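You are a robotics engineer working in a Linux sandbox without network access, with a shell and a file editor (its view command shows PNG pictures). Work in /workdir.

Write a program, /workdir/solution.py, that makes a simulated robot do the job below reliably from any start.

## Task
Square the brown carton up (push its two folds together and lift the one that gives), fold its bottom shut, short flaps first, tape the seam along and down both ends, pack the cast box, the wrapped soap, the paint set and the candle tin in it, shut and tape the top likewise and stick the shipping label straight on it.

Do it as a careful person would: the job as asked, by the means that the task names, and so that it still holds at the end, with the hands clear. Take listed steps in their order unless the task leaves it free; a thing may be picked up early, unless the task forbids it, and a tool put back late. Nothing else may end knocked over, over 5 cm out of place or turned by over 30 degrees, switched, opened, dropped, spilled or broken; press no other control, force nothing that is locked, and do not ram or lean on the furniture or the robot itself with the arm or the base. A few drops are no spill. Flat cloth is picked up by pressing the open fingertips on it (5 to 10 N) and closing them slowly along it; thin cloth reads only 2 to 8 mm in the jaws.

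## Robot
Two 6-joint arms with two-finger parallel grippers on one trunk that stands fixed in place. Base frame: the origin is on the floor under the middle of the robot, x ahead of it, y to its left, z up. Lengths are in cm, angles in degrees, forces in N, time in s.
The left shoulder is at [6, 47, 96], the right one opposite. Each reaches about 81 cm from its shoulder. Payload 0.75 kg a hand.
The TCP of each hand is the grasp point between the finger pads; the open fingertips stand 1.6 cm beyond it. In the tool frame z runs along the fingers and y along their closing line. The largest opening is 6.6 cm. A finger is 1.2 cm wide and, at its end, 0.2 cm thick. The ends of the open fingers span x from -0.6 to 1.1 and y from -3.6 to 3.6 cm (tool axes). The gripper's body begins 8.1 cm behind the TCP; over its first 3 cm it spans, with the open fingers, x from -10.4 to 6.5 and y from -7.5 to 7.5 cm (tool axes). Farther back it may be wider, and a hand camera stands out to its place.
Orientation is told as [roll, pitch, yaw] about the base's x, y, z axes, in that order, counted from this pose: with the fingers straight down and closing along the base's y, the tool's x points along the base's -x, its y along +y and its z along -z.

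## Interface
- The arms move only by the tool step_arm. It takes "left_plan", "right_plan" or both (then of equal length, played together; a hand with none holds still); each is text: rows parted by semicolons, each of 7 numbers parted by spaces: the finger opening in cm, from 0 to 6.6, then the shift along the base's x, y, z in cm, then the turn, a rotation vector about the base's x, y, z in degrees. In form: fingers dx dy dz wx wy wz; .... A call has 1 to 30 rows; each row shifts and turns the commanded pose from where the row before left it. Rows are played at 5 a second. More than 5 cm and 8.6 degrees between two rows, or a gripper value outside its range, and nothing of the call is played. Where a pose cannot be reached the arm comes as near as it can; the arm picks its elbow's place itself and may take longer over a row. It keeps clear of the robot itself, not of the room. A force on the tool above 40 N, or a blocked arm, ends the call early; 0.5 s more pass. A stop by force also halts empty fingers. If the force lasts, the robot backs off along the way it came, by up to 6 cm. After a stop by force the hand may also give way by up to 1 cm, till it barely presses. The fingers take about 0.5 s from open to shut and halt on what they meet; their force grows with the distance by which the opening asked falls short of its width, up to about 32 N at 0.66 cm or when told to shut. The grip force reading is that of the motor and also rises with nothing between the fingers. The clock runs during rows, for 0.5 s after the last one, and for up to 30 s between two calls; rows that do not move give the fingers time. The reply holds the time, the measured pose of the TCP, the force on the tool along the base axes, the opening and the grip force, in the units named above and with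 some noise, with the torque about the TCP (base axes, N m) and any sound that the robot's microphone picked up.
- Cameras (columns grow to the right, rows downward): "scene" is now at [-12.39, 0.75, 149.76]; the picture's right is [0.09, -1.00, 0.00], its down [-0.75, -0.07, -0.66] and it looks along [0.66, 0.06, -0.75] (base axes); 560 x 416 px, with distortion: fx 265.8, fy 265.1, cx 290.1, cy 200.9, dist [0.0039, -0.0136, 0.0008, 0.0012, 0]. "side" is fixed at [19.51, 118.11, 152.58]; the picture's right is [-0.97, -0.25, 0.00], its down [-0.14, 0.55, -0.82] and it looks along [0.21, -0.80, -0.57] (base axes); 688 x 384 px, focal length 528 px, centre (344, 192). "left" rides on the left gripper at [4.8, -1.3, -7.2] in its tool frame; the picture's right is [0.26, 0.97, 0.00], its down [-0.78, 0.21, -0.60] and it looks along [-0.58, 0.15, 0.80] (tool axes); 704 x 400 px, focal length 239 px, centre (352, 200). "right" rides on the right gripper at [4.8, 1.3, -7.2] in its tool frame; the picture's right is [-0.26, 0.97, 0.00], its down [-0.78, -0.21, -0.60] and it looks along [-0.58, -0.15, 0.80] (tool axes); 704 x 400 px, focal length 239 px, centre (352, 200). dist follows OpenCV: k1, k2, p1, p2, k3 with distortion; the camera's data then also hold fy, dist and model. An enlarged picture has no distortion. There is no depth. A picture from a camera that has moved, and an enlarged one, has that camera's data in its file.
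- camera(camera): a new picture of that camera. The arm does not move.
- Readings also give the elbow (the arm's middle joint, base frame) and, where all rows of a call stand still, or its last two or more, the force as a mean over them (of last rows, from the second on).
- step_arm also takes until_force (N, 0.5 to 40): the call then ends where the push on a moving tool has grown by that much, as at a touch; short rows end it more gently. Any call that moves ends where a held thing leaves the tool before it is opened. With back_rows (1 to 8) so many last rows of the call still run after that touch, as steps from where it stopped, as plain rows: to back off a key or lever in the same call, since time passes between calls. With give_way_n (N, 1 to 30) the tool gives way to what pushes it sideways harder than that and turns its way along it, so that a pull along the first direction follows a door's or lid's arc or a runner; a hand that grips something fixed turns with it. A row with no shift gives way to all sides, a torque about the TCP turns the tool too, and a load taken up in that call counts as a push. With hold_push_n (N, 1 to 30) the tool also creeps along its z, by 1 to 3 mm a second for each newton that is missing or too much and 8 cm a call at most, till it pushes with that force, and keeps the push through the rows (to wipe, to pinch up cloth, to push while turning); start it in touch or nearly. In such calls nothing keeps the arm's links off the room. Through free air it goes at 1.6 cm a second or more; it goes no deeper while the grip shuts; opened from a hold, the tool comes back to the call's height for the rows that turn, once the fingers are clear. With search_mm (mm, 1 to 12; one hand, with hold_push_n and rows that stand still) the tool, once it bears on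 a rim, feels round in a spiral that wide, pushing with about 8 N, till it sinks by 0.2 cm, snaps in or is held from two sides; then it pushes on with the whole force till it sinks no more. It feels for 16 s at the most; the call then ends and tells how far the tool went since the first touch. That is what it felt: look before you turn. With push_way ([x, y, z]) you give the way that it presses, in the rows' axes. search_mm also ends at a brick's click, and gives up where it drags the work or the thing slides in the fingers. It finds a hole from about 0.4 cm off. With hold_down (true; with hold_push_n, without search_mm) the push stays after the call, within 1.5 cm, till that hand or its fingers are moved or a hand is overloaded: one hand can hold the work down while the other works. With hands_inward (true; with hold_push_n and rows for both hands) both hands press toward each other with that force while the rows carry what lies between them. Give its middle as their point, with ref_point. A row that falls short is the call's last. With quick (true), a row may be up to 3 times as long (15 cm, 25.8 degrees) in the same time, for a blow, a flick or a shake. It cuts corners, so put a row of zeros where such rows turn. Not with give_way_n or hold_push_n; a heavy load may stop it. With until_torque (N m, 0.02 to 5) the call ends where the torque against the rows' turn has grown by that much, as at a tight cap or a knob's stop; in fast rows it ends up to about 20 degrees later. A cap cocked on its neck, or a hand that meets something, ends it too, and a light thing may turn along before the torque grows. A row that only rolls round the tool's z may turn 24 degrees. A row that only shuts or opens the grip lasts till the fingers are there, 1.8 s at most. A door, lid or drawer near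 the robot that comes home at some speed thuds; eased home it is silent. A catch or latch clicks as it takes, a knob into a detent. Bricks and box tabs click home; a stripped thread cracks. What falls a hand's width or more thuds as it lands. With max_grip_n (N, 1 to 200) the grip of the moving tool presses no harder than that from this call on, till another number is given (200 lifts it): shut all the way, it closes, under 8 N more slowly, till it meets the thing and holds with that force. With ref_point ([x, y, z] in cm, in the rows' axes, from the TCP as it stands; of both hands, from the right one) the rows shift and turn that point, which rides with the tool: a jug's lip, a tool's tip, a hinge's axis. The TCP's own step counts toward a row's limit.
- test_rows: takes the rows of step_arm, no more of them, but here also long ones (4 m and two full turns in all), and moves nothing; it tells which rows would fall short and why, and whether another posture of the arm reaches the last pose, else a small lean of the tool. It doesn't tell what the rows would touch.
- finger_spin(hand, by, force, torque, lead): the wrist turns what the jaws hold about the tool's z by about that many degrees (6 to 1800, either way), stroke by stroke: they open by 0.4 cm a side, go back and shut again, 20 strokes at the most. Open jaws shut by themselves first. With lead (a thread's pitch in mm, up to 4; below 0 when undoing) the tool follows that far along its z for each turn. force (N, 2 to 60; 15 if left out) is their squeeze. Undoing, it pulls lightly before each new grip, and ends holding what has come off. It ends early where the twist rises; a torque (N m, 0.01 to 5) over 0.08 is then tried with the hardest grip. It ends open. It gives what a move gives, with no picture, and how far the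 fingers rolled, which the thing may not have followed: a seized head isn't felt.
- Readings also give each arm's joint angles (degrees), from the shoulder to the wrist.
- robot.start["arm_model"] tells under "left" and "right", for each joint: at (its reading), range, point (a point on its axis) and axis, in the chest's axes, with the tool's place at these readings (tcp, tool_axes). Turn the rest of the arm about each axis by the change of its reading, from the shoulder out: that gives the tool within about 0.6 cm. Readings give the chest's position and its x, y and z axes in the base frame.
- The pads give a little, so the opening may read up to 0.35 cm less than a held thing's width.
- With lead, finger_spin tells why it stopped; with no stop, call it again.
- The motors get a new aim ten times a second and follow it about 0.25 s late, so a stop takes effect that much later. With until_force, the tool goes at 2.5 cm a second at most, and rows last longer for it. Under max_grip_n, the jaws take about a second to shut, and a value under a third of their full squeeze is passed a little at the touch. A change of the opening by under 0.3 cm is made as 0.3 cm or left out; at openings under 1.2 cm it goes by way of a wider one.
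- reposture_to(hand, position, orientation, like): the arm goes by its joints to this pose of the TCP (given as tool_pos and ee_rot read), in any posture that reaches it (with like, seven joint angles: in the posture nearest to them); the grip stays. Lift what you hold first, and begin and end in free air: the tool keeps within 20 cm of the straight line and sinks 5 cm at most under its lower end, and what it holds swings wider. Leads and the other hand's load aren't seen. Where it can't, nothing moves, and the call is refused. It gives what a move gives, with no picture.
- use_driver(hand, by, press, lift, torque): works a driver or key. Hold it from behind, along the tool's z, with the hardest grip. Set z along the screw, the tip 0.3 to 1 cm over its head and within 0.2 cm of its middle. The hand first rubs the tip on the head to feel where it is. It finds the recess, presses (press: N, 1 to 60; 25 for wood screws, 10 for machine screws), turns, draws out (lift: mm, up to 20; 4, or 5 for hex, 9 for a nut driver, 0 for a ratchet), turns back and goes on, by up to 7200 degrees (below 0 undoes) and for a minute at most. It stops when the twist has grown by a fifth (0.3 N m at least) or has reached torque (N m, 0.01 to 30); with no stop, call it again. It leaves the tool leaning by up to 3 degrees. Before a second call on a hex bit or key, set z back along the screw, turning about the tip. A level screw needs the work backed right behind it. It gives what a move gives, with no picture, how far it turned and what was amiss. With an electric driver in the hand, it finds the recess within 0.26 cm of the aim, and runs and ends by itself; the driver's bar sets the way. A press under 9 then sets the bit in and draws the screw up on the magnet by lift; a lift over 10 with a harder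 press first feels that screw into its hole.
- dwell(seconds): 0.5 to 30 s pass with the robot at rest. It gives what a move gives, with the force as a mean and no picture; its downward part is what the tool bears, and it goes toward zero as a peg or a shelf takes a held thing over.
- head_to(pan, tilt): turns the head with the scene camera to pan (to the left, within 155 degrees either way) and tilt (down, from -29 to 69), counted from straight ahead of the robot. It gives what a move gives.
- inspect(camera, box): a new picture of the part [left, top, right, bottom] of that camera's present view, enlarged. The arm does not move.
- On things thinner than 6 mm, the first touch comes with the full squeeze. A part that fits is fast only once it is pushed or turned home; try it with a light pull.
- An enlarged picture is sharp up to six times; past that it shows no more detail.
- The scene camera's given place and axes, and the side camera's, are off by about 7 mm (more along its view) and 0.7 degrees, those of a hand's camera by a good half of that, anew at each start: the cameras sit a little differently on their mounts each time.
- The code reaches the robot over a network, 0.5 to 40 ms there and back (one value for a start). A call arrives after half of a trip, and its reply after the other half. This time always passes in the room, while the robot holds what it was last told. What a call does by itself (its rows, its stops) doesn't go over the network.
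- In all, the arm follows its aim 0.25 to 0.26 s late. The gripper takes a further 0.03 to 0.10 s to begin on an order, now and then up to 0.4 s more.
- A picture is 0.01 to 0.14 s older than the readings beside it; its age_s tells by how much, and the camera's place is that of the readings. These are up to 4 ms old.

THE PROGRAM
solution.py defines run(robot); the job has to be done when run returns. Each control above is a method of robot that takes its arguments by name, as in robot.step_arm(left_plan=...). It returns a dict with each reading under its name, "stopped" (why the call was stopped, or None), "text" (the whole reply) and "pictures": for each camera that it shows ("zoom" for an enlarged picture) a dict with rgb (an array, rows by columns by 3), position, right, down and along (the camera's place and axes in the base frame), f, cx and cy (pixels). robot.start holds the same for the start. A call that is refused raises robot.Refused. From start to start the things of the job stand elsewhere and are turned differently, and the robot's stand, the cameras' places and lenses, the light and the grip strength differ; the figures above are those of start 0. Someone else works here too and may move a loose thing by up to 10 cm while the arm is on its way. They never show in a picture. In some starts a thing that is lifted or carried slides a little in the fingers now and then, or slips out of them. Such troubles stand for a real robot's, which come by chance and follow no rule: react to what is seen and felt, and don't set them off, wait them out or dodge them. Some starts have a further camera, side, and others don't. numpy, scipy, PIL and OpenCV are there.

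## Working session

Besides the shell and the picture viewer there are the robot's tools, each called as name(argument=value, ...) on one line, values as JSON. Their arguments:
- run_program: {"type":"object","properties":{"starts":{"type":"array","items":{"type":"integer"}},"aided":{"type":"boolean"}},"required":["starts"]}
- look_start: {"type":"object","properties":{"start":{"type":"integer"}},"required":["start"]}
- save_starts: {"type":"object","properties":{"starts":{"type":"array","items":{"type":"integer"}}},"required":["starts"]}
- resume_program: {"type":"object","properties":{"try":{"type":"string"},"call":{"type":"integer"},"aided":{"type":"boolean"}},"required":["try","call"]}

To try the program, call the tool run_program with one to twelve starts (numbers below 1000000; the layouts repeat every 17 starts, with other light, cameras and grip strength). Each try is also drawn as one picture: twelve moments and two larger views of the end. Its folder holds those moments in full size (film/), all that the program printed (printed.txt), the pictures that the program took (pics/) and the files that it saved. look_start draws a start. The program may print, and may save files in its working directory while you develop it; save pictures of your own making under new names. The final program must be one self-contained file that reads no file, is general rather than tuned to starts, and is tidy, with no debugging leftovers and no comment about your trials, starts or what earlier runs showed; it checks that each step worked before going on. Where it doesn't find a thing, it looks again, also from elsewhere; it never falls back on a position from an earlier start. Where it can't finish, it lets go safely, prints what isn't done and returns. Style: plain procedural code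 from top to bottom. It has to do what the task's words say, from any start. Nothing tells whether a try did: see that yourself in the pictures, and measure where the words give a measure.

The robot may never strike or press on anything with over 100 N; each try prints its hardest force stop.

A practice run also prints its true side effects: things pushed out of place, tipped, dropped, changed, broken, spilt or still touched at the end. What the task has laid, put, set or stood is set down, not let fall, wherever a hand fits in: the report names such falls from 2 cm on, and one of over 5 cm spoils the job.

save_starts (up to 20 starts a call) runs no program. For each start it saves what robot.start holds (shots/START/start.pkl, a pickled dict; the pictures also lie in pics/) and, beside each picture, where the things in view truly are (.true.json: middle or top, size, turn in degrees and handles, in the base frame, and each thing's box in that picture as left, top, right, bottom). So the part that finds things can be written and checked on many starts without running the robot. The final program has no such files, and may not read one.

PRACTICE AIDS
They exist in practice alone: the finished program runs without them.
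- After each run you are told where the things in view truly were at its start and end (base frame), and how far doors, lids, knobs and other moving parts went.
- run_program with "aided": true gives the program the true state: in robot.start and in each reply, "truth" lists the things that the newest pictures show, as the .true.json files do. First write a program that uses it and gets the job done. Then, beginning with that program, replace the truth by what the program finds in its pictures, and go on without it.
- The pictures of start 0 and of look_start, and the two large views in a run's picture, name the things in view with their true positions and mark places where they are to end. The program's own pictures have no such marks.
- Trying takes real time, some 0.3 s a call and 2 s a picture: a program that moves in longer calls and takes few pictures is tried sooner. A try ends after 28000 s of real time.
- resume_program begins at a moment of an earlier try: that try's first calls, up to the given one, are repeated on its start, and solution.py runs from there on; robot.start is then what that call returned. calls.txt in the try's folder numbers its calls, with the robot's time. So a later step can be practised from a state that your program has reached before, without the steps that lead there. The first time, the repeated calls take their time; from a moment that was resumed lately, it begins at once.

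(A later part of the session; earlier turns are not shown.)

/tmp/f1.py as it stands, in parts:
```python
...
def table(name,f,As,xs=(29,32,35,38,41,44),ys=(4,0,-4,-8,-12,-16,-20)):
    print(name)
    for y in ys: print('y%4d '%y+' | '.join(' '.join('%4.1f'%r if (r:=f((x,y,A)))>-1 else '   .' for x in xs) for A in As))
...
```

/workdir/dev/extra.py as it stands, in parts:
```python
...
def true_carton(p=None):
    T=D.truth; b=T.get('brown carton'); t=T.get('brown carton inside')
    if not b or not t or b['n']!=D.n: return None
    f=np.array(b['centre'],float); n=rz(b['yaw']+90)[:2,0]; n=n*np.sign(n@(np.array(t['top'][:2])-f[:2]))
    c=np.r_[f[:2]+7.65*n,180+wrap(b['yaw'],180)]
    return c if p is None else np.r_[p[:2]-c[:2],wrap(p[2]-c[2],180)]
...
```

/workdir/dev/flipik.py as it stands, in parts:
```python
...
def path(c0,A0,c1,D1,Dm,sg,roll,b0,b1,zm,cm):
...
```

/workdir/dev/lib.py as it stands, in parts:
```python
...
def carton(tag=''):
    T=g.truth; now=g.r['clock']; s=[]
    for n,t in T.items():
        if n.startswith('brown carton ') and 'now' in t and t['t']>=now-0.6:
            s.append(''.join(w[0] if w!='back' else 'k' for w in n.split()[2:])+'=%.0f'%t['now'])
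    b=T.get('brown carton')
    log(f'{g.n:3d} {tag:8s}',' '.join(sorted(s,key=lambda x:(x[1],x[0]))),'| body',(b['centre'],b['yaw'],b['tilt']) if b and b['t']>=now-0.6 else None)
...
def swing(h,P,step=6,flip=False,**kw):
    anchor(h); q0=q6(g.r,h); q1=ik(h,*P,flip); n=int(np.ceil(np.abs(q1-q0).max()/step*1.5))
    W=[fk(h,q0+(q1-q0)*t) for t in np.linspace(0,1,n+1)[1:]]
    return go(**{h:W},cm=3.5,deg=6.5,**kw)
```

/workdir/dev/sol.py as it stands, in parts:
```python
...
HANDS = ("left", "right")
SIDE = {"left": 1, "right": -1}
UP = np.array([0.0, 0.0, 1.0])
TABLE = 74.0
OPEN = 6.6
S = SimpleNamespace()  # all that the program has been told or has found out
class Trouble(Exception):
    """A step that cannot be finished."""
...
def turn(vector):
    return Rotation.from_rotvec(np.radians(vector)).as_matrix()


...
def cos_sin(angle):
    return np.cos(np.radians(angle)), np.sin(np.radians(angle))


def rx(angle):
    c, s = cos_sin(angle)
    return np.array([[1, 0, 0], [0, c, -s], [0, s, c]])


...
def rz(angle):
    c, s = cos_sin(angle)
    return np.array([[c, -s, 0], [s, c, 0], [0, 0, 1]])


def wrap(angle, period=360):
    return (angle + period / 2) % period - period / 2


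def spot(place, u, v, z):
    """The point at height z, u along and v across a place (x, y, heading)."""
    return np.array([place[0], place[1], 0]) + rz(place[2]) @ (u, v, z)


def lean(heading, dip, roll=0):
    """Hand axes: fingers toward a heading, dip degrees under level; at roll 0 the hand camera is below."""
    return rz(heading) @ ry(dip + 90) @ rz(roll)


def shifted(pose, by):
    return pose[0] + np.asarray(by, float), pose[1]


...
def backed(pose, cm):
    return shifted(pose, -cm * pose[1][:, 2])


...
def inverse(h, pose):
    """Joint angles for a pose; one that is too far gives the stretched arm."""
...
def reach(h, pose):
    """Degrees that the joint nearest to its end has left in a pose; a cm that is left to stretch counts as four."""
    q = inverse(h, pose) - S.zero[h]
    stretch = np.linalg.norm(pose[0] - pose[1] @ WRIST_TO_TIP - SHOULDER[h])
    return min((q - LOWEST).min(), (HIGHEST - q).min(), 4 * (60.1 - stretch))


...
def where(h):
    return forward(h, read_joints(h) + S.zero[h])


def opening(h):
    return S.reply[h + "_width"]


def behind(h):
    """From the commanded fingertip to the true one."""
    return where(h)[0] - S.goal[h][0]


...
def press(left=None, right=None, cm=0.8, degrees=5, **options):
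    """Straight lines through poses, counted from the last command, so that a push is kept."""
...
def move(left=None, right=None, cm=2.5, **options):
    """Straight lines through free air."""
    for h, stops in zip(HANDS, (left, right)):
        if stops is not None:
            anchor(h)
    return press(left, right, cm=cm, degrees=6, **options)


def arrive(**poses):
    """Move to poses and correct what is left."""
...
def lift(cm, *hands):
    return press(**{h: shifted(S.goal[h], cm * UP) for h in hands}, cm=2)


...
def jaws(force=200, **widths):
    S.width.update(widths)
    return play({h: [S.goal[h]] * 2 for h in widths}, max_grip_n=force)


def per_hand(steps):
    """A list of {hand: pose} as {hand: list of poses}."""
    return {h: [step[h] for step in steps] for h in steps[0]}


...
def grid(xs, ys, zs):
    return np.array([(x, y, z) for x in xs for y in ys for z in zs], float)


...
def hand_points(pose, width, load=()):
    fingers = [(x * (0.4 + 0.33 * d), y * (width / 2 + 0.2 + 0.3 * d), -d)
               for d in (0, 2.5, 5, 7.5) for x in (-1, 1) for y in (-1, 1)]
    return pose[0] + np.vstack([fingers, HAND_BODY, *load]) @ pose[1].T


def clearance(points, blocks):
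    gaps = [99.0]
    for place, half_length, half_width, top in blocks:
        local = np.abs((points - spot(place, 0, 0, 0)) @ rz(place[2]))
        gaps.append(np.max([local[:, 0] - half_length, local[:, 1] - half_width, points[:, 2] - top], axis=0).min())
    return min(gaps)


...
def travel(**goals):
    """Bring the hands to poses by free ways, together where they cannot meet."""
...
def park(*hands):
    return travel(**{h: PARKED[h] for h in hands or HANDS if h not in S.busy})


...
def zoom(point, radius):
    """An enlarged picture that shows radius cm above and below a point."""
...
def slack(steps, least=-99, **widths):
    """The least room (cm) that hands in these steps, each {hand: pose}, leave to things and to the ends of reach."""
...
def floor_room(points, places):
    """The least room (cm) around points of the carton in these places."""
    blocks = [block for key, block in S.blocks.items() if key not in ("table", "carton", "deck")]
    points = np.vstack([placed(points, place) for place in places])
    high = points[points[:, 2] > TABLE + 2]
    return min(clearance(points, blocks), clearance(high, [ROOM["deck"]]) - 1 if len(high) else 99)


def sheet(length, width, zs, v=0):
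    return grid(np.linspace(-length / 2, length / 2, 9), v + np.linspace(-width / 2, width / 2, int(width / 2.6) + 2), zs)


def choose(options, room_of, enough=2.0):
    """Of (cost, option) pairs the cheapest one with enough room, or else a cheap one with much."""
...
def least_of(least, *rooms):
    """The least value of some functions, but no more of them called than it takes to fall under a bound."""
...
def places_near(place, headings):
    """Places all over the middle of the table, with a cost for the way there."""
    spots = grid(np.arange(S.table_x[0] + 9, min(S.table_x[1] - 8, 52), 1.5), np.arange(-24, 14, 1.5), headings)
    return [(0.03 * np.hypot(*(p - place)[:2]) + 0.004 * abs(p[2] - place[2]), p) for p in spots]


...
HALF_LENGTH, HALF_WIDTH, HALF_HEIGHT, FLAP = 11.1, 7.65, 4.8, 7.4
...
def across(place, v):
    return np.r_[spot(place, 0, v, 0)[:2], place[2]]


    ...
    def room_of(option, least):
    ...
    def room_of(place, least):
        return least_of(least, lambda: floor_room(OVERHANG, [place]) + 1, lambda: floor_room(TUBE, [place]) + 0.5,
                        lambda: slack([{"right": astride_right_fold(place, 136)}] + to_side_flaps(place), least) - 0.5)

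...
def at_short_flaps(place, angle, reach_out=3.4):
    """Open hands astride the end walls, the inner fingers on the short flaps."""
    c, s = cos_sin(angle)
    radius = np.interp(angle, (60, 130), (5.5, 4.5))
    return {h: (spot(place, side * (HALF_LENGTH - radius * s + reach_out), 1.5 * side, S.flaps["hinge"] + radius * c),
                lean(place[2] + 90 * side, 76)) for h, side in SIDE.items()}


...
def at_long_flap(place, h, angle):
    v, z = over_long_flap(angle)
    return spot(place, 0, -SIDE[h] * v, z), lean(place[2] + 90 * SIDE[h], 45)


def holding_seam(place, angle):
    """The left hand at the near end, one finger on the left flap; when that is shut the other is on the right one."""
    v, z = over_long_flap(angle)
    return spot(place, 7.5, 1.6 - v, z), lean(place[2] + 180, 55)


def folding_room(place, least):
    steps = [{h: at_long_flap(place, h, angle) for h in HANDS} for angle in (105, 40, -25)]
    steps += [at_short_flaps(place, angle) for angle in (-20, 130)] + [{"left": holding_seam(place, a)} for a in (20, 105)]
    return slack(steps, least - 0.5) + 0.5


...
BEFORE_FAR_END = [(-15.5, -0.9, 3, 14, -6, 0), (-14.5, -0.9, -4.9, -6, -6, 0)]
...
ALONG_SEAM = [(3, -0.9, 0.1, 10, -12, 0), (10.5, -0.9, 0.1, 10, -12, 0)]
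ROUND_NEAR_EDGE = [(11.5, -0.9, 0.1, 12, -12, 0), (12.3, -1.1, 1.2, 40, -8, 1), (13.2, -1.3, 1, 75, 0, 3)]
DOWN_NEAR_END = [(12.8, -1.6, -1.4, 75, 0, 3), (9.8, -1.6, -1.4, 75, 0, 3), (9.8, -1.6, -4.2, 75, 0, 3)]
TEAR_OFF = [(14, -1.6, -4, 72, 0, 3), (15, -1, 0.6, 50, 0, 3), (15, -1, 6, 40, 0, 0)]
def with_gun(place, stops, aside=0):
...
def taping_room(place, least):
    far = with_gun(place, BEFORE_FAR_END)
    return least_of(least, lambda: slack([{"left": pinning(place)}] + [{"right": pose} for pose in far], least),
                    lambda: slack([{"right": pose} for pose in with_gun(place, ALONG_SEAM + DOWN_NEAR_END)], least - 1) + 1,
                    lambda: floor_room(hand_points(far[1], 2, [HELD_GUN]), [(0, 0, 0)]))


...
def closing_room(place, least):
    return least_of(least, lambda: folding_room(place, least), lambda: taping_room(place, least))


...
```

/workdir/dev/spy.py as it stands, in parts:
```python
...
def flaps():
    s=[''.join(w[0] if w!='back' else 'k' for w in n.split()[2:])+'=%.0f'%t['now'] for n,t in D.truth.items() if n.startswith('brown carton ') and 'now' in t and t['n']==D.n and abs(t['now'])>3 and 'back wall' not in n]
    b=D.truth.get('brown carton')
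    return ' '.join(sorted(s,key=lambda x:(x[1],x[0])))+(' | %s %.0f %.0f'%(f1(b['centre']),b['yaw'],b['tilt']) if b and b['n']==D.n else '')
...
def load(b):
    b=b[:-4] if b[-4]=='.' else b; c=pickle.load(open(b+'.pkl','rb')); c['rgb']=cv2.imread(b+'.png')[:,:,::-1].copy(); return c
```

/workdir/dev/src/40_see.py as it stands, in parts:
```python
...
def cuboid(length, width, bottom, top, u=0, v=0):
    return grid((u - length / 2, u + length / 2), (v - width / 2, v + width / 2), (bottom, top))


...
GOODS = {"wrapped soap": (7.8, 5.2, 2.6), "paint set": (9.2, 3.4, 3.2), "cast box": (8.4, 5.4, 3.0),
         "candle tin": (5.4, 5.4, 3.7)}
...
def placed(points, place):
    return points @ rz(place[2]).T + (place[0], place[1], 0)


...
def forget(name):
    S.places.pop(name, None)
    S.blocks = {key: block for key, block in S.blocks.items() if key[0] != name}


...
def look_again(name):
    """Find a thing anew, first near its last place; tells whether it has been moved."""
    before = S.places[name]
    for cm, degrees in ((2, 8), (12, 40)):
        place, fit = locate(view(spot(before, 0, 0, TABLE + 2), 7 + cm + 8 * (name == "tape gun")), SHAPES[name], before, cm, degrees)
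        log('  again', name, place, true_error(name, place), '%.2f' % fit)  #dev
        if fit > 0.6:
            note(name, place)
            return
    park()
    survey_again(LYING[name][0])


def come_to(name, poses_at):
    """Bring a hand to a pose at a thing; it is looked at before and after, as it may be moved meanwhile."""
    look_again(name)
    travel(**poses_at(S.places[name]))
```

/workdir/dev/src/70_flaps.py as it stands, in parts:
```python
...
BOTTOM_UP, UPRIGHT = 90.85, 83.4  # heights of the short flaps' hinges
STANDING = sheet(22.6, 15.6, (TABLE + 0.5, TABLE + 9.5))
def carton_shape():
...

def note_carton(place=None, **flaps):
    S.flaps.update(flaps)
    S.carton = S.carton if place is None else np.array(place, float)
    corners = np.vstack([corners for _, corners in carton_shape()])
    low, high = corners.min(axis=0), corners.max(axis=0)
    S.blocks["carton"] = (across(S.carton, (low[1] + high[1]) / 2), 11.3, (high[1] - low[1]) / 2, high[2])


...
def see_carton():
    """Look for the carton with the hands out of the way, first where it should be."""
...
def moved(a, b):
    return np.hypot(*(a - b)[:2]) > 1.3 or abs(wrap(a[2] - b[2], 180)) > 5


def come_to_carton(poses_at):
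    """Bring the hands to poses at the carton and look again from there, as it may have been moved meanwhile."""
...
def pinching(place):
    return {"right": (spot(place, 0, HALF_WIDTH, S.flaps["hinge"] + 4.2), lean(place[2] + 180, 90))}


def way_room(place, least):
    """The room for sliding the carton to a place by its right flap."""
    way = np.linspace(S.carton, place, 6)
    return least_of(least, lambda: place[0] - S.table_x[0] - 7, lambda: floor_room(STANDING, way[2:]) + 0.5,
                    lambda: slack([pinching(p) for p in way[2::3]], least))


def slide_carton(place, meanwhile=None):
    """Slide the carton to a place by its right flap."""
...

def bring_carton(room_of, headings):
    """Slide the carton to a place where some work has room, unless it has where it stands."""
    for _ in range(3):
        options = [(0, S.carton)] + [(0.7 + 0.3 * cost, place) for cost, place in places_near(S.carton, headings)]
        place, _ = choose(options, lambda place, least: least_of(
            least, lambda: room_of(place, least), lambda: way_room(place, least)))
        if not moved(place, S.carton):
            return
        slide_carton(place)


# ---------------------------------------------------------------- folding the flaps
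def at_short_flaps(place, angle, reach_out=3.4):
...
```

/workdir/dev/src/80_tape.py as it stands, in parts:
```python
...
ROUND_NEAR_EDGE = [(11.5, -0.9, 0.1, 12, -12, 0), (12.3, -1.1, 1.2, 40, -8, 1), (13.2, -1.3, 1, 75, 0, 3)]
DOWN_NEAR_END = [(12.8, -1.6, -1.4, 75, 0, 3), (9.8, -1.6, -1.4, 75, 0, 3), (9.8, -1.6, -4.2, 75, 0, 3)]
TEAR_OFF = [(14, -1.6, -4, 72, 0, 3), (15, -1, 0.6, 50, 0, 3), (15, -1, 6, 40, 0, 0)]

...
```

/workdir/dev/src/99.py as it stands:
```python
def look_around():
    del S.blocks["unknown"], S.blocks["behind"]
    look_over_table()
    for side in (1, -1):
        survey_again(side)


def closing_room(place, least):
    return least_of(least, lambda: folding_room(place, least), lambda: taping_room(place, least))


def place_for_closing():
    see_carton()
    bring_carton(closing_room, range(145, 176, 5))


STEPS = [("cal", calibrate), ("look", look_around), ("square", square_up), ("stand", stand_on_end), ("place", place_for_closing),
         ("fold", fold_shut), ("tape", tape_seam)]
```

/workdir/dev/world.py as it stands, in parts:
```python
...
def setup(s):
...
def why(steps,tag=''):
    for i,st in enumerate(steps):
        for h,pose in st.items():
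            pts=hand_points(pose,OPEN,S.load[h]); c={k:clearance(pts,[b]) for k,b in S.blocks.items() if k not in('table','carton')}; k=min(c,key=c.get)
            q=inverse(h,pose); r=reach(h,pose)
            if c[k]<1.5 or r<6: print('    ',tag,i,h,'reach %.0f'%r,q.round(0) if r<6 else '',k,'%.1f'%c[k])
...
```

```bash
cd /workdir; cat > dev/src/85_pack.py <<'E'
# ---------------------------------------------------------------- turning the carton over
DIAGONAL = 34.6  # degrees between the carton's length and the line through two opposite corners
GRIP_BEFORE, GRIP_AFTER, ALOFT = 84.3, 81.1, 96.0  # heights of that line
SHELL = sheet(22.6, 15.7, (TABLE - GRIP_BEFORE, 0, GRIP_AFTER - TABLE))


def rolled_axes(place, rolled):
    return rz(place[2]) @ turn(rolled * rz(-DIAGONAL)[:, 0])


def at_corners(place, z, dip, rolled=0, squeeze=1.2):
    """Open hands astride two opposite upright edges, the carton rolled about the line between them."""
    axes, inset = rolled_axes(place, rolled), 0.707 * (OPEN / 2 + squeeze)
    return {h: (spot(place, 0, 0, z) + axes @ (s * (11.3 - inset), -s * (7.85 - inset), 0),
                axes @ lean(45 + 90 * s, min(dip, 52.5 + 7.5 * s))) for h, s in SIDE.items()}


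def lifting(middle, count):
    return [at_corners(S.carton + (middle - S.carton) * t, 87.5 + (ALOFT - 87.5) * t**0.6, 60 - 45 * t**3)
            for t in np.linspace(0, 1, count + 1)]


def rolling(middle, count):
    return [at_corners(middle, ALOFT, 15 * cos_sin(rolled)[0], rolled) for rolled in np.linspace(0, 180, count + 1)[1:]]


def lowering(middle, end, dip, count):
    return [at_corners(middle + (end - middle) * min(1, 2 * t), ALOFT + (GRIP_AFTER + 0.6 - ALOFT) * t,
                       -15 - (dip - 15) * min(1, 2 * t), 180) for t in np.linspace(0, 1, count + 1)[1:]]


def upright_place(end):
    return end + (0, 0, 180 - 2 * DIAGONAL)


def plan_turning():
    def room_aloft(middle, least):
        swept = np.vstack([SHELL @ rolled_axes((0, 0, 0), rolled).T for rolled in range(0, 181, 30)]) + ALOFT * UP
        return least_of(least, lambda: slack(rolling(middle, 9)[::-1] + lifting(middle, 4)[1:], least),
                        lambda: floor_room(swept, [middle]))

    def room_below(option, least):
        end, dip = option
        leaving = at_corners(end, GRIP_AFTER + 8, -dip, 180, -3)
        return least_of(least, lambda: end[0] - S.table_x[0] - 10, lambda: floor_room(STANDING, [upright_place(end)]),
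                        lambda: slack(lowering(middle, end, dip, 4)[::-1] + [leaving], least),
                        lambda: slack([pinching(upright_place(end))]))

    middle = choose(places_near(np.array([38, -6, 120]), range(100, 141, 10)), room_aloft)[0]
    return middle, *choose([(cost + 0.01 * abs(dip - 48), (end, dip)) for cost, end in places_near(middle, range(90, 141, 10))
                            for dip in (36, 48, 60)], room_below)[0]


def turn_over():
    """Squeeze the carton between two corners and roll it over in the air."""
    S.width.update(left=OPEN, right=OPEN)
    come_to_carton(lambda place: at_corners(place, GRIP_BEFORE + 9, 60, squeeze=-3.5))
    middle, end, dip = plan_turning()
    move(**at_corners(S.carton, GRIP_BEFORE, 60, squeeze=-2), cm=1.6)
    press(**at_corners(S.carton, GRIP_BEFORE, 60), cm=0.5)
    st('in')  #dev
    press(**per_hand(lifting(middle, 10)), cm=1.5)
    st('up')  #dev
    press(**per_hand(rolling(middle, 24)[:12]), cm=1.5, degrees=6)  #dev
    zoom(spot(middle, 0, 0, 92), 22); st('90')  #dev
    press(**per_hand(rolling(middle, 24)[12 * D.fine:]), cm=1.5, degrees=6)
    st('180')  #dev
    press(**per_hand(lowering(middle, end, dip, 10)), cm=1.2, degrees=4)
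    press(**at_corners(end, GRIP_AFTER - 0.4, -dip, 180), cm=0.4)
    st('down')  #dev
    press(**at_corners(end, GRIP_AFTER, -dip, 180, -2), cm=0.6)
    move(**at_corners(end, GRIP_AFTER + 12, -dip, 180, -5))
    note_carton(upright_place(end), hinge=UPRIGHT, short=0, left=0, right=0)
    see_carton()


# ---------------------------------------------------------------- packing
# The hand, where a thing goes (u, v, height of its underside) and the hand's dip. All stay clear of the short flaps' swing.
STOWAGE = {"cast box": ("left", 2.9, 2.6, 74.6, 76), "wrapped soap": ("left", -3.7, 2.9, 74.6, 76),
           "candle tin": ("left", -2.2, -4.3, 74.6, 90), "paint set": ("right", 1.8, 0.8, 77.6, 88)}
GRIP_DEPTH = 1.6
SPREAD_FLAP = grid(np.linspace(-11, 11, 9), (-14,), (UPRIGHT - 3.5,))


def spreading(place, angle):
    c, s = cos_sin(angle)
    return spot(place, 0, 5.5 * s - HALF_WIDTH, UPRIGHT + 0.35 + 5.5 * c), lean(place[2] + 90, 60)


def into_carton(place, name):
    """The way of a hand over a long flap, down the middle of the carton and aside to a thing's place."""
    h, u, v, base, dip = STOWAGE[name]
    z = base + GOODS[name][2] - GRIP_DEPTH
    way = [(0, -20, 91.5), (0, -5, 90.5), (0, -0.5, 87)] if h == "left" else [(0, 14, 95), (0, 0.8, 94.5), (0, 0.5, 88)]
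    way += [(u / 2, 0, 83), (u, v, z + 3.8)] if name != "candle tin" else [(u, -2, 84), (u, v, z + 3.8)]
    return [(spot(place, *point), lean(place[2] + 90, dip, 180)) for point in way + [(u, v, z)]]


def packing_room(place, least):
    steps = [{STOWAGE[name][0]: pose} for name in STOWAGE for pose in into_carton(place, name)]
    return least_of(least, lambda: slack(steps + [{"left": spreading(place, angle)} for angle in (40, -120)], least, left=2),
                    lambda: floor_room(SPREAD_FLAP, [place]) + 1)


def spread_left_flap():
    """Bend the left flap outward, while the right hand holds the carton, to make room for the hands."""
    S.width["left"] = 0
    travel(left=shifted(spreading(S.carton, 40), 8 * UP))
    move(left=spreading(S.carton, 40))
    press(left=[spreading(S.carton, angle) for angle in range(30, -121, -10)], cm=0.9)
    st('spread', 'left')  #dev
    press(left=[shifted(S.goal["left"], rz(S.carton[2]) @ way) for way in ((0, -4, 1.5), (0, -7, 9))], cm=1.2)
    note_carton(left=-61)


def on_goods(place, name):
    """The best hold on a thing that lies on the table."""
    h, *_, dip = STOWAGE[name]
    point = spot(place, 0, 0, TABLE + GOODS[name][2] - GRIP_DEPTH)
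    headings = range(0, 360, 15) if name == "candle tin" else (place[2], place[2] + 180)
    holds = [(0.04 * abs(slant - dip) + 0.002 * abs(wrap(heading - S.carton[2] - 90)), (point, lean(heading, slant, 180)))
             for heading in headings for slant in (dip, dip - 12, dip + 14)]
    others = {key: block for key, block in S.blocks.items() if key[0] != name and key != "table"}
    return choose(holds, lambda pose, least: min(min(reach(h, p) for p in (pose, shifted(pose, 9 * UP))) / 4,
                                                 clearance(hand_points(pose, OPEN), others.values())), 1.5)[0]


def pick_up(name):
    h, (length, width, height) = STOWAGE[name][0], GOODS[name]
    for _ in range(4):
        S.width[h] = OPEN
        come_to(name, lambda place: {h: shifted(on_goods(place, name), 9 * UP)})
        hold = on_goods(S.places[name], name)
        arrive(**{h: backed(hold, GRIP_DEPTH + 1.5)})
        if press(**{h: hold}, cm=0.5) and behind(h)[2] < 0.7:
            jaws(force=15, **{h: 0})
            st('holds', h)  #dev
            if abs(opening(h) - width) < 0.7 and lift(9, h) and opening(h) > width - 0.7:
                S.load[h] = [(placed(cuboid(length, width, TABLE, TABLE + height), S.places[name]) - hold[0]) @ hold[1]]
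                forget(name)
                return
        st('missed', h)  #dev
        jaws(**{h: OPEN})
        lift(6, h)
        park(h)
    raise Trouble("I cannot take hold of the " + name)


def stow(name):
    """Set the held thing down in the carton; tells whether it was still in the hand."""
    h, width = STOWAGE[name][0], GOODS[name][1]
    come_to_carton(lambda place: {h: into_carton(place, name)[0]})
    way = into_carton(S.carton, name)
    held = opening(h) > width - 0.7 and move(**{h: way[1:-1]}, cm=1.8) and press(**{h: shifted(way[-1], -0.2 * UP)}, cm=0.5)
    st('set', h)  #dev
    S.load[h] = []
    jaws(**{h: min(OPEN, width + 1)})
    press(**{h: way[-2::-1]}, cm=1.8)
    return held


def pack():
    slide_carton(place_for(packing_room, range(140, 196, 5), S.carton), spread_left_flap)
    for name in STOWAGE:
        pick_up(name)
        stow(name)
        S.taken.add(name)
        zoom(spot(S.carton, 0, 0, 82), 13); log(*['%s %s %.0f' % (n[:4], (np.array(D.truth[n]['centre']) - spot(true_carton(), 0, 0, 0)) @ rz(true_carton()[2]), D.truth[n]['tilt']) for n in S.taken if D.truth[n]['n'] == D.n], flaps())  #dev


E
python3 - <<'E'
f='/workdir/dev/src/70_flaps.py'; s=open(f).read()
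a=s.index('def bring_carton'); b=s.index('# ---------------------------------------------------------------- folding the flaps')
s=s[:a]+'''def place_for(room_of, headings, stay=None):
    """A place where some work has room and to which the carton can be slid."""
    options = [(0, S.carton)] + [(0.7 + 0.3 * cost, place) for cost, place in places_near(S.carton, headings)]
    return choose(options, lambda place, least: least_of(least, lambda: room_of(place, least), lambda: way_room(place, least)))[0]


def bring_carton(room_of, headings):
    for _ in range(3):
        place = place_for(room_of, headings)
        if not moved(place, S.carton):
            return
        slide_carton(place)


'''.replace(', stay=None','')+s[b:]
open(f,'w').write(s)
f='/workdir/dev/src/85_pack.py'; s=open(f).read()
s=s.replace("range(140, 196, 5), S.carton)","range(140, 196, 5))")
open(f,'w').write(s)
f='/workdir/dev/src/40_see.py'; s=open(f).read()
a=s.index('def come_to(')
s=s[:a]+'''def come_to(name, poses_at):
    """Bring a hand to a pose at a thing and look again from there, as it may have been moved meanwhile."""
    for _ in range(3):
        before = S.places[name]
        travel(**poses_at(before))
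        look_again(name)
        if not moved(S.places[name], before):
            return


'''
s=s.replace('"""Find a thing anew, first near its last place; tells whether it has been moved."""','"""Find a thing anew, first near its last place."""')
open(f,'w').write(s)
f='/workdir/dev/src/99.py'; s=open(f).read()
s=s.replace('("tape", tape_seam)]','("tape", tape_seam), ("flip", turn_over), ("pack", pack), ("place2", place_for_closing),\n         ("fold2", fold_shut), ("tape2", tape_seam)]')
open(f,'w').write(s)
E
./build >/dev/null; cat > /tmp/p3.py <<'E'
import sys; sys.path.insert(0,'/workdir/dev')
from world import *
class DD: fine=0
sol.D=DD
for s in map(int,sys.argv[1:]) if sys.argv[1:] else range(17):
    setup(s); S.carton=np.array([33+8*(s==0),-4-8*(s in(10,15)),100.]); t=time.time()
    S.flaps=dict(hinge=BOTTOM_UP,short=0,left=0,right=0)
    p=place_for(closing_room,range(145,176,5)); r0=ROOMS[-1]; S.carton=p
    rin=slack([at_corners(p,GRIP_BEFORE,60,squeeze=-2),at_corners(p,GRIP_BEFORE+9,60,squeeze=-3.5)])
    m,e,dip=plan_turning(); r1,r2=ROOMS[-2:]
    S.carton=upright_place(e); S.flaps['hinge']=UPRIGHT
    k=place_for(packing_room,range(140,196,5)); r3=ROOMS[-1]; S.carton=k; rs=[]; note_carton(k,left=-61)
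    for n in STOWAGE:
        if n in S.places: on_goods(S.places[n],n); rs.append('%.1f'%ROOMS[-1]); forget(n)
    c=place_for(closing_room,range(145,176,5))
    print(s,p,'%.1f in %.1f |'%(r0,rin),m,'%.1f'%r1,e,dip,'%.1f | pack'%r2,k,'%.1f'%r3,*rs,'| top',c,'%.1f'%ROOMS[-1],'t%.0f'%(time.time()-t))
E
python3 /tmp/p3.py
```

```text
0 [ 41. -12. 165.] -0.1 in 4.6 | [ 41.  -6. 120.] 2.0 [ 44.   -7.5 100. ] 48 2.0 | pack [ 41.   -1.5 195. ] -0.8 1.5 1.5 1.5 1.5 | top [ 41.   -1.5 150. ] -0.3 t19
1 [ 37.5  -7.5 155. ] 2.0 in 3.3 | [ 37.5  -6.  120. ] 2.0 [ 37.5  -6.  120. ] 48 2.0 | pack [ 33.  -3. 190.] 2.0 -1.4 -1.7 1.5 1.2 | top [ 33.  -3. 175.] -0.3 t13
2 [ 36.  -6. 160.] 2.0 in 2.4 | [ 37.5  -6.  120. ] 2.0 [ 37.5  -6.  120. ] 48 2.0 | pack [ 34.5  -1.5 195. ] 2.0 1.5 1.5 1.5 -0.0 | top [ 34.5  -1.5 170. ] -0.3 t12
3 [ 34.5 -12.  160. ] 2.0 in 3.6 | [ 37.5  -6.  120. ] 2.0 [ 34.5 -10.5 120. ] 60 2.0 | pack [ 28.5  -7.5 165. ] 0.0 1.5 -0.1 1.5 0.2 | top [ 31.5  -7.5 165. ] -0.3 t36
4 [ 36.  -6. 160.] 2.0 in 2.4 | [ 37.5  -6.  120. ] 2.0 [ 37.5  -6.  120. ] 48 2.0 | pack [ 34.5  -1.5 195. ] 2.0 -0.3 1.5 1.5 -0.0 | top [ 34.5  -1.5 170. ] -0.3 t9
5 [ 36.  -6. 160.] 2.0 in 2.4 | [ 37.5  -6.  120. ] 2.0 [ 37.5  -6.  120. ] 48 2.0 | pack [ 34.5  -1.5 195. ] 2.0 0.4 1.5 1.5 1.1 | top [ 34.5  -1.5 170. ] -0.3 t10
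6 [ 36.  -6. 160.] 2.0 in 2.4 | [ 37.5  -6.  120. ] 2.0 [ 37.5  -6.  120. ] 48 2.0 | pack [ 34.5  -1.5 195. ] 2.0 -5.2 1.5 1.5 1.1 | top [ 34.5  -1.5 170. ] -0.3 t9
7 [ 36.  -6. 160.] 2.0 in 2.4 | [ 37.5  -6.  120. ] 2.0 [ 37.5  -6.  120. ] 48 2.0 | pack [ 34.5  -1.5 195. ] 2.0 1.5 1.4 1.5 1.5 | top [ 34.5  -1.5 170. ] -0.3 t9
8 [ 36.  -6. 160.] 2.0 in 2.4 | [ 37.5  -6.  120. ] 2.0 [ 37.5  -6.  120. ] 48 2.0 | pack [ 34.5  -1.5 195. ] 2.0 1.5 -0.9 1.5 1.3 | top [ 34.5  -1.5 170. ] -0.3 t10
9 [ 36.  -6. 160.] 2.0 in 2.4 | [ 37.5  -6.  120. ] 2.0 [ 37.5  -6.  120. ] 48 2.0 | pack [ 34.5  -1.5 195. ] 2.0 -0.3 0.2 1.5 0.3 | top [ 34.5  -1.5 170. ] -0.3 t10
10 [ 33.  -13.5 165. ] 1.4 in 2.9 | [ 37.5  -6.  120. ] 2.0 [ 37.5 -10.5 120. ] 48 2.0 | pack [ 30.  -6. 180.] 0.7 1.5 -4.6 1.5 -0.7 | top [ 31.5  -6.  175. ] -0.3 t34
11 [ 36.  -6. 160.] 2.0 in 2.4 | [ 37.5  -6.  120. ] 2.0 [ 37.5  -6.  120. ] 48 2.0 | pack [ 34.5  -1.5 195. ] 2.0 1.2 1.5 1.5 -0.0 | top [ 34.5  -1.5 170. ] -0.3 t9
12 [ 36.  -6. 160.] 2.0 in 2.4 | [ 37.5  -6.  120. ] 2.0 [ 37.5  -6.  120. ] 48 2.0 | pack [ 34.5  -1.5 195. ] 2.0 0.9 -1.7 1.2 1.5 | top [ 34.5  -1.5 170. ] -0.3 t9
13 [ 36.  -6. 160.] 2.0 in 2.4 | [ 37.5  -6.  120. ] 2.0 [ 37.5  -6.  120. ] 48 2.0 | pack [ 34.5  -1.5 195. ] 2.0 1.5 1.5 1.5 1.1 | top [ 34.5  -1.5 170. ] -0.3 t9
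14 [ 36.  -6. 160.] 2.0 in 2.4 | [ 37.5  -6.  120. ] 2.0 [ 37.5  -6.  120. ] 48 2.0 | pack [ 34.5  -1.5 195. ] 2.0 1.5 -2.1 1.5 -0.2 | top [ 34.5  -1.5 170. ] -0.3 t9
15 [ 34.5 -12.  160. ] 2.0 in 3.6 | [ 37.5  -6.  120. ] 2.0 [ 36. -12. 120.] 48 2.0 | pack [ 31.5  -6.  180. ] 0.6 -2.3 -6.8 1.5 1.1 | top [ 31.5  -6.  180. ] -0.3 t34
16 [ 36.  -6. 160.] 2.0 in 2.4 | [ 37.5  -6.  120. ] 2.0 [ 37.5  -6.  120. ] 48 2.0 | pack [ 34.5  -1.5 195. ] 2.0 1.5 -1.2 1.5 1.3 | top [ 34.5  -1.5 170. ] -0.3 t14
```

```bash
cd /workdir; cat > /tmp/p4.py <<'E'
import sys; sys.path.insert(0,'/workdir/dev')
from world import *
for s,n in ((1,'cast box'),(1,'wrapped soap'),(2,'paint set'),(4,'cast box'),(6,'cast box'),(8,'wrapped soap'),(10,'wrapped soap'),(10,'paint set'),(12,'wrapped soap'),(14,'wrapped soap'),(15,'cast box'),(15,'wrapped soap')):
    setup(s); S.flaps=dict(hinge=UPRIGHT,short=0,left=-61,right=0); note_carton({1:(33,-3,190),10:(30,-6,180),15:(31.5,-6,180)}.get(s,(34.5,-1.5,195)))
    for m in STOWAGE:
        if m==n: break
        forget(m)
    p=S.places[n]; h=STOWAGE[n][0]; out=[]
    for hd in (p[2],p[2]+180):
      for dip in (76,90):
        pose=(spot(p,0,0,75.3),lean(hd,dip,180)); pts=hand_points(pose,OPEN); c={k:clearance(pts,[b]) for k,b in S.blocks.items() if k!='table' and k[0]!=n}; k=min(c,key=c.get)
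        out.append('h%.0f d%d r%.0f q6=%.0f %s %.1f;'%(wrap(hd),dip,reach(h,pose),inverse(h,pose)[5],k if isinstance(k,str) else k[0],c[k]))
    print(s,n[:5],p,*out)
setup(11); S.flaps=dict(hinge=UPRIGHT,short=0,left=-61,right=0)
for n in GOODS: forget(n)
for p in ((34.5,-1.5,170),(36,-6,160),(38,-6,155)):
    p=np.array(p,float); S.carton=p; print(p,'f %.1f t %.1f'%(folding_room(p,-99),taping_room(p,-99)))
    why([{'right':q} for q in with_gun(p,BEFORE_FAR_END+ALONG_SEAM+ROUND_NEAR_EDGE+DOWN_NEAR_END+TEAR_OFF)],'tape')
    why([{h: at_long_flap(p, h, angle) for h in HANDS} for angle in (105, 40, -25)]+[at_short_flaps(p, angle) for angle in (-20, 130)] + [{"left": holding_seam(p, a)} for a in (20, 105)],'fold')
E
python3 /tmp/p4.py
```

```text
1 cast  [ 27.   10.8 -88. ] h-88 d76 r16 q6=134 carton -3.7; h-88 d90 r23 q6=152 carton -6.2; h92 d76 r31 q6=-21 carton -8.0; h92 d90 r35 q6=-28 carton -4.9;
1 wrapp [37.3 16.9 11. ] h11 d76 r27 q6=-103 carton -2.9; h11 d90 r36 q6=-125 carton -2.9; h-169 d76 r30 q6=42 carton -2.8; h-169 d90 r36 q6=55 carton -2.9;
2 paint [ 22.9 -32.3 -76. ] h-76 d76 r24 q6=-35 deck -1.1; h-76 d90 r13 q6=-62 deck -0.2; h104 d76 r10 q6=63 deck 0.2; h104 d90 r12 q6=116 deck -0.2;
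4 cast  [ 24.   23.3 106. ] h106 d76 r38 q6=-14 carton -2.3; h106 d90 r20 q6=-21 deck 0.2; h-74 d76 r2 q6=126 deck -0.3; h-74 d90 r16 q6=159 deck 0.2;
6 cast  [30.8 13.7 31. ] h31 d76 r35 q6=-74 carton -6.9; h31 d90 r34 q6=-95 carton -6.3; h-149 d76 r36 q6=64 carton -5.7; h-149 d90 r34 q6=84 carton -6.3;
8 wrapp [27.6 15.6 50. ] h50 d76 r38 q6=-54 carton -4.7; h50 d90 r30 q6=-74 carton -3.2; h-130 d76 r28 q6=79 carton -1.9; h-130 d90 r30 q6=105 carton -3.2;
10 wrapp [34.8  6.1 45. ] h45 d76 r23 q6=-66 carton -7.9; h45 d90 r26 q6=-80 carton -5.1; h-135 d76 r26 q6=84 carton -4.9; h-135 d90 r26 q6=100 carton -6.2;
10 paint [ 22.  -46.4 -85. ] h-85 d76 r7 q6=-39 deck -1.1; h-85 d90 r5 q6=-92 deck -0.7; h95 d76 r8 q6=37 deck -0.8; h95 d90 r5 q6=86 deck -0.7;
12 wrapp [ 39.7  15.3 -71. ] h-71 d76 r22 q6=138 carton -3.4; h-71 d90 r23 q6=152 carton -3.5; h109 d76 r23 q6=-22 carton -4.4; h109 d90 r32 q6=-28 carton -3.7;
14 wrapp [36.6 18.1 -6. ] h-6 d76 r19 q6=-121 carton -2.7; h-6 d90 r33 q6=-142 carton -3.5; h174 d76 r31 q6=28 carton -3.1; h174 d90 r35 q6=37 carton -3.5;
15 cast  [ 25.5   7.5 -88. ] h-88 d76 r18 q6=141 carton -4.6; h-88 d90 r19 q6=156 carton -6.2; h92 d76 r27 q6=-19 carton -7.5; h92 d90 r35 q6=-24 carton -4.9;
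15 wrapp [ 37.5   7.  151. ] h151 d76 r14 q6=19 carton -7.0; h151 d90 r24 q6=23 carton -7.2; h-29 d76 r27 q6=-147 carton -7.0; h-29 d90 r18 q6=-157 carton -7.2;
[ 34.5  -1.5 170. ] f 0.1 t -0.3
     tape 3 right reach 4 [ 68.  -2. 114.  11.  14. -25.] deck 18.6
     tape 4 right reach 3 [ 71.  -3. 115.  -8.  13.  -5.] deck 18.5
     tape 6 right reach 34  mast 0.4
     tape 7 right reach 31  mast 0.7
     tape 9 right reach 29  deck -1.3
     tape 10 right reach 29  mast 0.1
     fold 3 right reach -2 [ 42.  63.  17.   9.  89. -38.] ('leaflet', 0) 8.5
[ 36.  -6. 160.] f 2.2 t -0.3
     tape 2 right reach 5 [ 55.  -3. 115.  21.  15. -36.] deck 18.6
     tape 3 right reach 5 [ 68.  -5. 117. -24.  15.  16.] deck 18.6
     tape 9 right reach 26  deck -1.3
     tape 10 right reach 26  deck 0.1
[ 38.  -6. 155.] f 1.4 t -0.3
     tape 2 right reach 4 [ 55.  -1. 112.   4.  14. -17.] deck 18.6
     tape 9 right reach 22  deck -1.3
     tape 10 right reach 21  deck 0.1
     fold 0 right reach 4 [  46.   22.  118.  105.   14. -119.] deck 9.1
     fold 1 right reach 5 [ 45.  11. 122.  74.  15. -88.] deck 10.2
```

```bash
cd /workdir; python3 - <<'E'
f='dev/src/80_tape.py'; s=open(f).read()
s=s.replace("(9.8, -1.6, -1.4, 75, 0, 3), (9.8, -1.6, -4.2, 75, 0, 3)]","(10, -1.6, -1.4, 75, 0, 3), (10, -1.6, -2.2, 75, 0, 3)]").replace("[(14, -1.6, -4, 72, 0, 3)","[(14, -1.6, -2, 72, 0, 3)")
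open(f,'w').write(s)
f='dev/src/70_flaps.py'; s=open(f).read()
s=s.replace('''def note_carton(place=None, **flaps):
    S.flaps.update(flaps)
    S.carton = S.carton if place is None else np.array(place, float)
    corners = np.vstack([corners for _, corners in carton_shape()])
    low, high = corners.min(axis=0), corners.max(axis=0)
    S.blocks["carton"] = (across(S.carton, (low[1] + high[1]) / 2), 11.3, (high[1] - low[1]) / 2, high[2])
''','''def carton_block(place):
    corners = np.vstack([corners for _, corners in carton_shape()])
    low, high = corners.min(axis=0), corners.max(axis=0)
    return across(place, (low[1] + high[1]) / 2), 11.3, (high[1] - low[1]) / 2, high[2]


def note_carton(place=None, **flaps):
    S.flaps.update(flaps)
    S.carton = S.carton if place is None else np.array(place, float)
    S.blocks["carton"] = carton_block(S.carton)
''')
open(f,'w').write(s)
f='dev/src/85_pack.py'; s=open(f).read()
a=s.index('def packing_room'); b=s.index('def spread_left_flap')
s=s[:a]+'''def holds_on(name, place):
    """The holds on a thing on the table, each with its hand's points and its room; the roomiest come first."""
    h, *_, dip = STOWAGE[name]
    point, holds = spot(place, 0, 0, TABLE + GOODS[name][2] - GRIP_DEPTH), []
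    others = [block for key, block in S.blocks.items() if key not in ("table", "carton") and key[0] != name]
    for heading, slant, tilt in grid(range(0, 360, 30) if name == "candle tin" else (place[2], place[2] + 180),
                                     (0, -12, 14), (0, -8, 8)):
        pose = point, rz(heading) @ rx(tilt) @ lean(0, dip + slant, 180)
        points = hand_points(pose, GOODS[name][1] + 1.5)
        room = min(reach(h, pose) / 4, reach(h, shifted(pose, 9 * UP)) / 4, clearance(points, others) + 0.5, 2)
        holds.append((pose, points, room - 0.02 * abs(slant) - 0.05 * abs(tilt)))
    return sorted(holds, key=lambda hold: -hold[2])


def best_hold(holds, place):
    """The best of some holds with the carton at a place, and its room."""
    block = carton_block(place)
    return max(((pose, min(room, clearance(points, [block]))) for pose, points, room in holds), key=lambda pair: pair[1])


def picking_room(name):
    holds = holds_on(name, S.places[name])
    holds = [(pose, points, room + 2 - holds[0][2]) for pose, points, room in holds[:6]]
    return lambda place, least: best_hold(holds, place)[1]


def stowing_room(name):
    return lambda place, least: slack([{STOWAGE[name][0]: pose} for pose in into_carton(place, name)], least, left=5.5)


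def spreading_room(place, least):
    return least_of(least, lambda: slack([{"left": spreading(place, angle)} for angle in (40, -120)], least, left=0),
                    lambda: floor_room(SPREAD_FLAP, [place]) + 1)


def first_and_later(first, *later):
    """The room for the next piece of work; it counts for more where the carton can stay for the later ones."""
    def room_of(place, least):
        room = first(place, least)
        if min(room, 2) > max(least, 1.3):
            room = min(room, max(1.3, least_of(1.3, *[lambda f=f: f(place, 1.3) for f in later])))
        return room

    return room_of


'''+s[b:]
a=s.index('def on_goods'); b=s.index('def pick_up')
s=s[:a]+s[b:]
s=s.replace('''        S.width[h] = OPEN
        come_to(name, lambda place: {h: shifted(on_goods(place, name), 9 * UP)})
        hold = on_goods(S.places[name], name)
''','''        S.width[h] = min(OPEN, width + 1.5)
        come_to(name, lambda place: {h: shifted(best_hold(holds_on(name, place), S.carton)[0], 9 * UP)})
        hold = best_hold(holds_on(name, S.places[name]), S.carton)[0]
''').replace("        jaws(**{h: OPEN})\n        lift(6, h)","        jaws(**{h: min(OPEN, width + 1.5)})\n        lift(6, h)")
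a=s.index('def pack():')
s=s[:a]+'''def pack():
    headings = range(150, 201, 10)
    names = sorted(STOWAGE, key=lambda name: (name == "paint set", S.places[name][1]))
    note_carton(left=-61)
    rooms = [room(name) for name in names for room in (picking_room, stowing_room)]
    place = place_for(first_and_later(lambda p, least: min(spreading_room(p, least), max(rooms[0](p, least), 1)), *rooms), headings)
    note_carton(left=0)
    slide_carton(place, spread_left_flap)
    for i, name in enumerate(names):
        bring_carton(first_and_later(*rooms[2 * i:]), headings)
        pick_up(name)
        bring_carton(first_and_later(*rooms[2 * i + 1:]), headings)
        stow(name)
        S.taken.add(name)
        zoom(spot(S.carton, 0, 0, 82), 13); log(*['%s %s %.0f' % (n[:4], (np.array(D.truth[n]['centre']) - spot(true_carton(), 0, 0, 0)) @ rz(true_carton()[2]), D.truth[n]['tilt']) for n in S.taken if D.truth[n]['n'] == D.n], flaps())  #dev


'''
open(f,'w').write(s)
E
./build >/dev/null; cat > /tmp/p3.py <<'E'
import sys; sys.path.insert(0,'/workdir/dev')
from world import *
def sl(p,m=None):
    print(' ->',p,end=''); note_carton(p)
    if m: note_carton(left=-61); print(' spr %.1f'%spreading_room(p,-99),end='')
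def pk(n): print(' %s %.1f'%(n[:3],best_hold(holds_on(n,S.places[n]),S.carton)[1]),end=''); forget(n)
def sw(n): print('/%.1f'%stowing_room(n)(S.carton,-99),end='')
sol.slide_carton=sl; sol.pick_up=pk; sol.stow=sw
for s in map(int,sys.argv[1:]) if sys.argv[1:] else range(17):
    setup(s); t=time.time(); S.flaps=dict(hinge=UPRIGHT,short=0,left=0,right=0); print(s,end='')
    note_carton({0:(44,-7.5,211),3:(34.5,-10.5,231),10:(37.5,-10.5,231),15:(36,-12,231)}.get(s,(37.5,-6,231)))
    sol.pack(); bring_carton(closing_room,range(145,176,5))
    print(' top %.1f'%closing_room(S.carton,-99),'t%.0f'%(time.time()-t),flush=True)
E
python3 /tmp/p3.py
```

```text
0 -> [ 44.   -7.5 211. ] spr 2.7 wra 1.4 -> [ 41.   -1.5 200. ]/1.4 cas 2.0/2.6 can 2.0 -> [ 41.    1.5 200. ]/2.0 pai 2.0 -> [ 41.  -6. 200.]/2.5 -> [ 41.  -6. 155.] top 1.4 t7
1 -> [ 37.5  -6.  231. ] spr 2.2 cas 0.6 -> [ 37.5  -6.  190. ]/1.9 wra 1.6 -> [ 33.  -3. 190.]/3.6 can 2.0/2.6 pai 1.8/4.6 -> [ 34.5  -4.5 170. ] top 1.7 t13
2 -> [ 37.5  -6.  231. ] spr 2.2 cas 2.0 -> [ 33.  -3. 190.]/3.5 wra 2.0/3.6 can 2.0/2.6 pai 1.3/4.6 -> [ 34.5  -4.5 170. ] top 1.7 t5
3 -> [ 34.5 -13.5 200. ] spr 1.6 wra 0.9 -> [ 33.  -3. 150.]/1.2 cas 2.0/2.4 can 2.0/1.7 pai 1.6/4.5 -> [ 34.5  -4.5 160. ] top 1.7 t14
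4 -> [ 37.5  -6.  231. ] spr 2.2 cas 0.9 -> [ 33.  -3. 190.]/3.5 wra 2.0/3.6 can 2.0/2.6 pai 1.6/4.6 -> [ 34.5  -4.5 170. ] top 1.7 t6
5 -> [ 37.5  -6.  231. ] spr 2.2 cas 1.6 -> [ 33.  -3. 190.]/3.5 wra 1.9/3.6 can 2.0/2.6 pai 1.6/4.6 -> [ 34.5  -4.5 170. ] top 1.7 t5
6 -> [ 37.5  -6.  231. ] spr 2.2 -> [ 37.5  -7.5 200. ] cas 1.5 -> [ 33.  -3. 190.]/3.5 can 2.0/2.6 wra 2.0/3.6 pai 1.6/4.6 -> [ 34.5  -4.5 170. ] top 1.7 t9
7 -> [ 37.5  -6.  231. ] spr 2.2 cas 2.0 -> [ 36.   -1.5 190. ]/4.5 wra 1.9/3.4 can 2.0/2.4 pai 2.0/1.9 -> [ 34.5  -4.5 170. ] top 1.7 t12
8 -> [ 37.5  -6.  231. ] spr 2.2 wra 1.1/1.9 cas 2.0 -> [ 33.  -3. 190.]/3.5 can 2.0/2.6 pai 1.8/4.6 -> [ 34.5  -4.5 170. ] top 1.7 t11
9 -> [ 37.5  -6.  231. ] spr 2.2 wra 1.7/1.9 cas 0.6 -> [ 33.  -3. 190.]/3.5 can 2.0/2.6 pai 1.6/4.6 -> [ 34.5  -4.5 170. ] top 1.7 t5
10 -> [ 37.5 -10.5 231. ] spr 2.2 -> [ 39.  -16.5 200. ] wra 1.8 -> [ 31.5  -4.5 180. ]/2.8 cas 1.8/3.6 can 2.0/1.9 pai 0.9/4.7 -> [ 34.5  -4.5 170. ] top 1.7 t18
11 -> [ 37.5  -6.  231. ] spr 2.2 cas 1.8 -> [ 33.  -3. 190.]/3.5 can 2.0/2.6 wra 2.0/3.6 pai 1.6/4.6 -> [ 34.5  -4.5 170. ] top 1.7 t9
12 -> [ 37.5  -6.  231. ] spr 2.2 can 1.8 -> [ 37.5  -1.5 200. ]/1.6 -> [ 31.5  -6.  180. ] wra 1.7/1.7 cas 2.0/3.6 pai 2.0/4.7 -> [ 34.5  -7.5 175. ] top 1.7 t11
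13 -> [ 37.5  -6.  231. ] spr 2.2 cas 2.0 -> [ 33.  -3. 190.]/3.5 can 2.0/2.6 wra 2.0/3.6 pai 1.6/4.6 -> [ 34.5  -4.5 170. ] top 1.7 t5
14 -> [ 37.5  -6.  231. ] spr 2.2 wra 1.6/1.9 can 2.0 -> [ 33.  -3. 190.]/2.6 cas 2.0/3.5 pai 1.2/4.6 -> [ 34.5  -4.5 170. ] top 1.7 t5
15 -> [ 36. -12. 231.] spr 0.7 -> [ 37.5 -13.5 200. ] wra 1.7 -> [ 34.5  -4.5 200. ]/1.5 -> [ 36.  -10.5 200. ] cas 1.5 -> [ 33.  -3. 180.]/5.1 can 2.0/2.5 pai 1.6/4.6 -> [ 34.5  -4.5 170. ] top 1.7 t14
16 -> [ 37.5  -6.  231. ] spr 2.2 cas 2.0 -> [ 33.  -3. 190.]/3.5 wra -0.5/3.6 can 2.0/2.6 pai 2.0/4.6 -> [ 34.5  -4.5 170. ] top 1.7 t5
```

```bash
cd /workdir; cat > dev/src/90_label.py <<'E'
# ---------------------------------------------------------------- the label
LID = UPRIGHT + 0.6
LABEL_ASIDE = -3.5


def at_label(place, depth, up=0):
    """The left fingers above and below the label's near edge, so deep along it."""
    return spot(place, depth - 8.3, 0, 81.6 + up), lean(place[2], 22, 90)


def laying_label(place, slope):
    """The left hand with the label's far end on the carton."""
    c, s = cos_sin(slope)
    return spot(place, 9.9 * c - 5.7, LABEL_ASIDE, LID + 0.1 + 9.9 * s), lean(place[2] + 180, 35, 90)


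def on_label(place, u, height):
    return spot(place, u, LABEL_ASIDE, LID + height), lean(place[2] - 90, 65, 90)


def labelling_room(place, least):
    taking = np.vstack([hand_points(at_label(S.places["feeder"], *way), 3.5) for way in ((1.5, 0), (-3, 0), (-8.5, 4))])
    return least_of(least, lambda: clearance(taking, [(place, 11.3, 7.9, LID)]) + 0.5,
                    lambda: slack([{"left": laying_label(place, slope), "right": on_label(place, -4, 0)} for slope in (12, 60)], least))


def take_label():
    S.width["left"] = 3.5
    come_to("feeder", lambda place: {"left": at_label(place, -5, 7)})
    feeder = S.places["feeder"]
    arrive(left=at_label(feeder, -3, 0.2))
    press(left=at_label(feeder, 1.5), cm=0.7)
    jaws(left=0)
    st('label', 'left')  #dev
    press(left=[at_label(feeder, -0.5, 1), at_label(feeder, -8.5, 4)], cm=0.6)
    press(left=at_label(feeder, -10, 18), cm=1.5)
    S.load["left"] = [grid((-3.8, 3.8), (-2, 2), (5, 9.9))]


def stick_label():
    take_label()
    travel(left=(spot(S.carton, 4, LABEL_ASIDE, 95), lean(S.carton[2] + 180, 8, 90)))  #dev
    zoom(spot(S.carton, 0, LABEL_ASIDE, 93), 10); log(D.truth.get('shipping label'), where('left')[0])  #dev
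    S.width["right"] = 4
    come_to_carton(lambda place: {"left": shifted(laying_label(place, 48), 4 * UP),
                                  "right": shifted(on_label(place, -5, 7), rz(place[2]) @ (-3, 8, 0))})
    arrive(left=shifted(laying_label(S.carton, 48), 1.5 * UP))
    press(left=[laying_label(S.carton, slope) for slope in (48, 40, 30, 20, 12)], cm=0.7)
    zoom(spot(S.carton, 0, LABEL_ASIDE, 85), 10); log(D.truth.get('shipping label'))  #dev
    move(right=[on_label(S.carton, -4, 5), on_label(S.carton, -4, 1)])
    press(right=on_label(S.carton, -4, -0.6), cm=0.4)
    st('pressed', 'right')  #dev
    jaws(left=1.5)
    S.load["left"] = []
    press(left=[shifted(S.goal["left"], rz(S.carton[2]) @ way) for way in ((4, 0, 0.5), (7, -3, 8))], cm=0.7)
    zoom(spot(S.carton, 0, LABEL_ASIDE, 85), 10); log(D.truth.get('shipping label'))  #dev
    park("left")
    press(right=[on_label(S.carton, u, height) for u in (-4, -1.5, 1, 4) for height in (1.5, -0.6, 1.5)], cm=0.7)
    lift(6, "right")
    see_carton()
    zoom(spot(S.carton, 0, 0, 84), 12); log(D.truth.get('shipping label'), true_carton())  #dev


E
python3 - <<'E'
f='/workdir/dev/src/99.py'; s=open(f).read()
s=s.replace('''STEPS =''','''def place_for_finishing():
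    bring_carton(lambda place, least: least_of(least, lambda: labelling_room(place, least), lambda: closing_room(place, least)),
                 range(145, 176, 5))


STEPS =''').replace('("place2", place_for_closing)','("place2", place_for_finishing)').replace('("tape2", tape_seam)]','("tape2", tape_seam), ("label", stick_label)]')
open(f,'w').write(s)
f='/workdir/dev/src/85_pack.py'; s=open(f).read()
s=s.replace('''    S.width.update(left=OPEN, right=OPEN)
    come_to_carton(lambda place: at_corners''','''    zoom(np.array([72., -3, 87]), 17)  #dev
    S.width.update(left=OPEN, right=OPEN)
    come_to_carton(lambda place: at_corners''')
open(f,'w').write(s)
E
./build 078_start147 7
```

```text
try 078_start147 call 145
```

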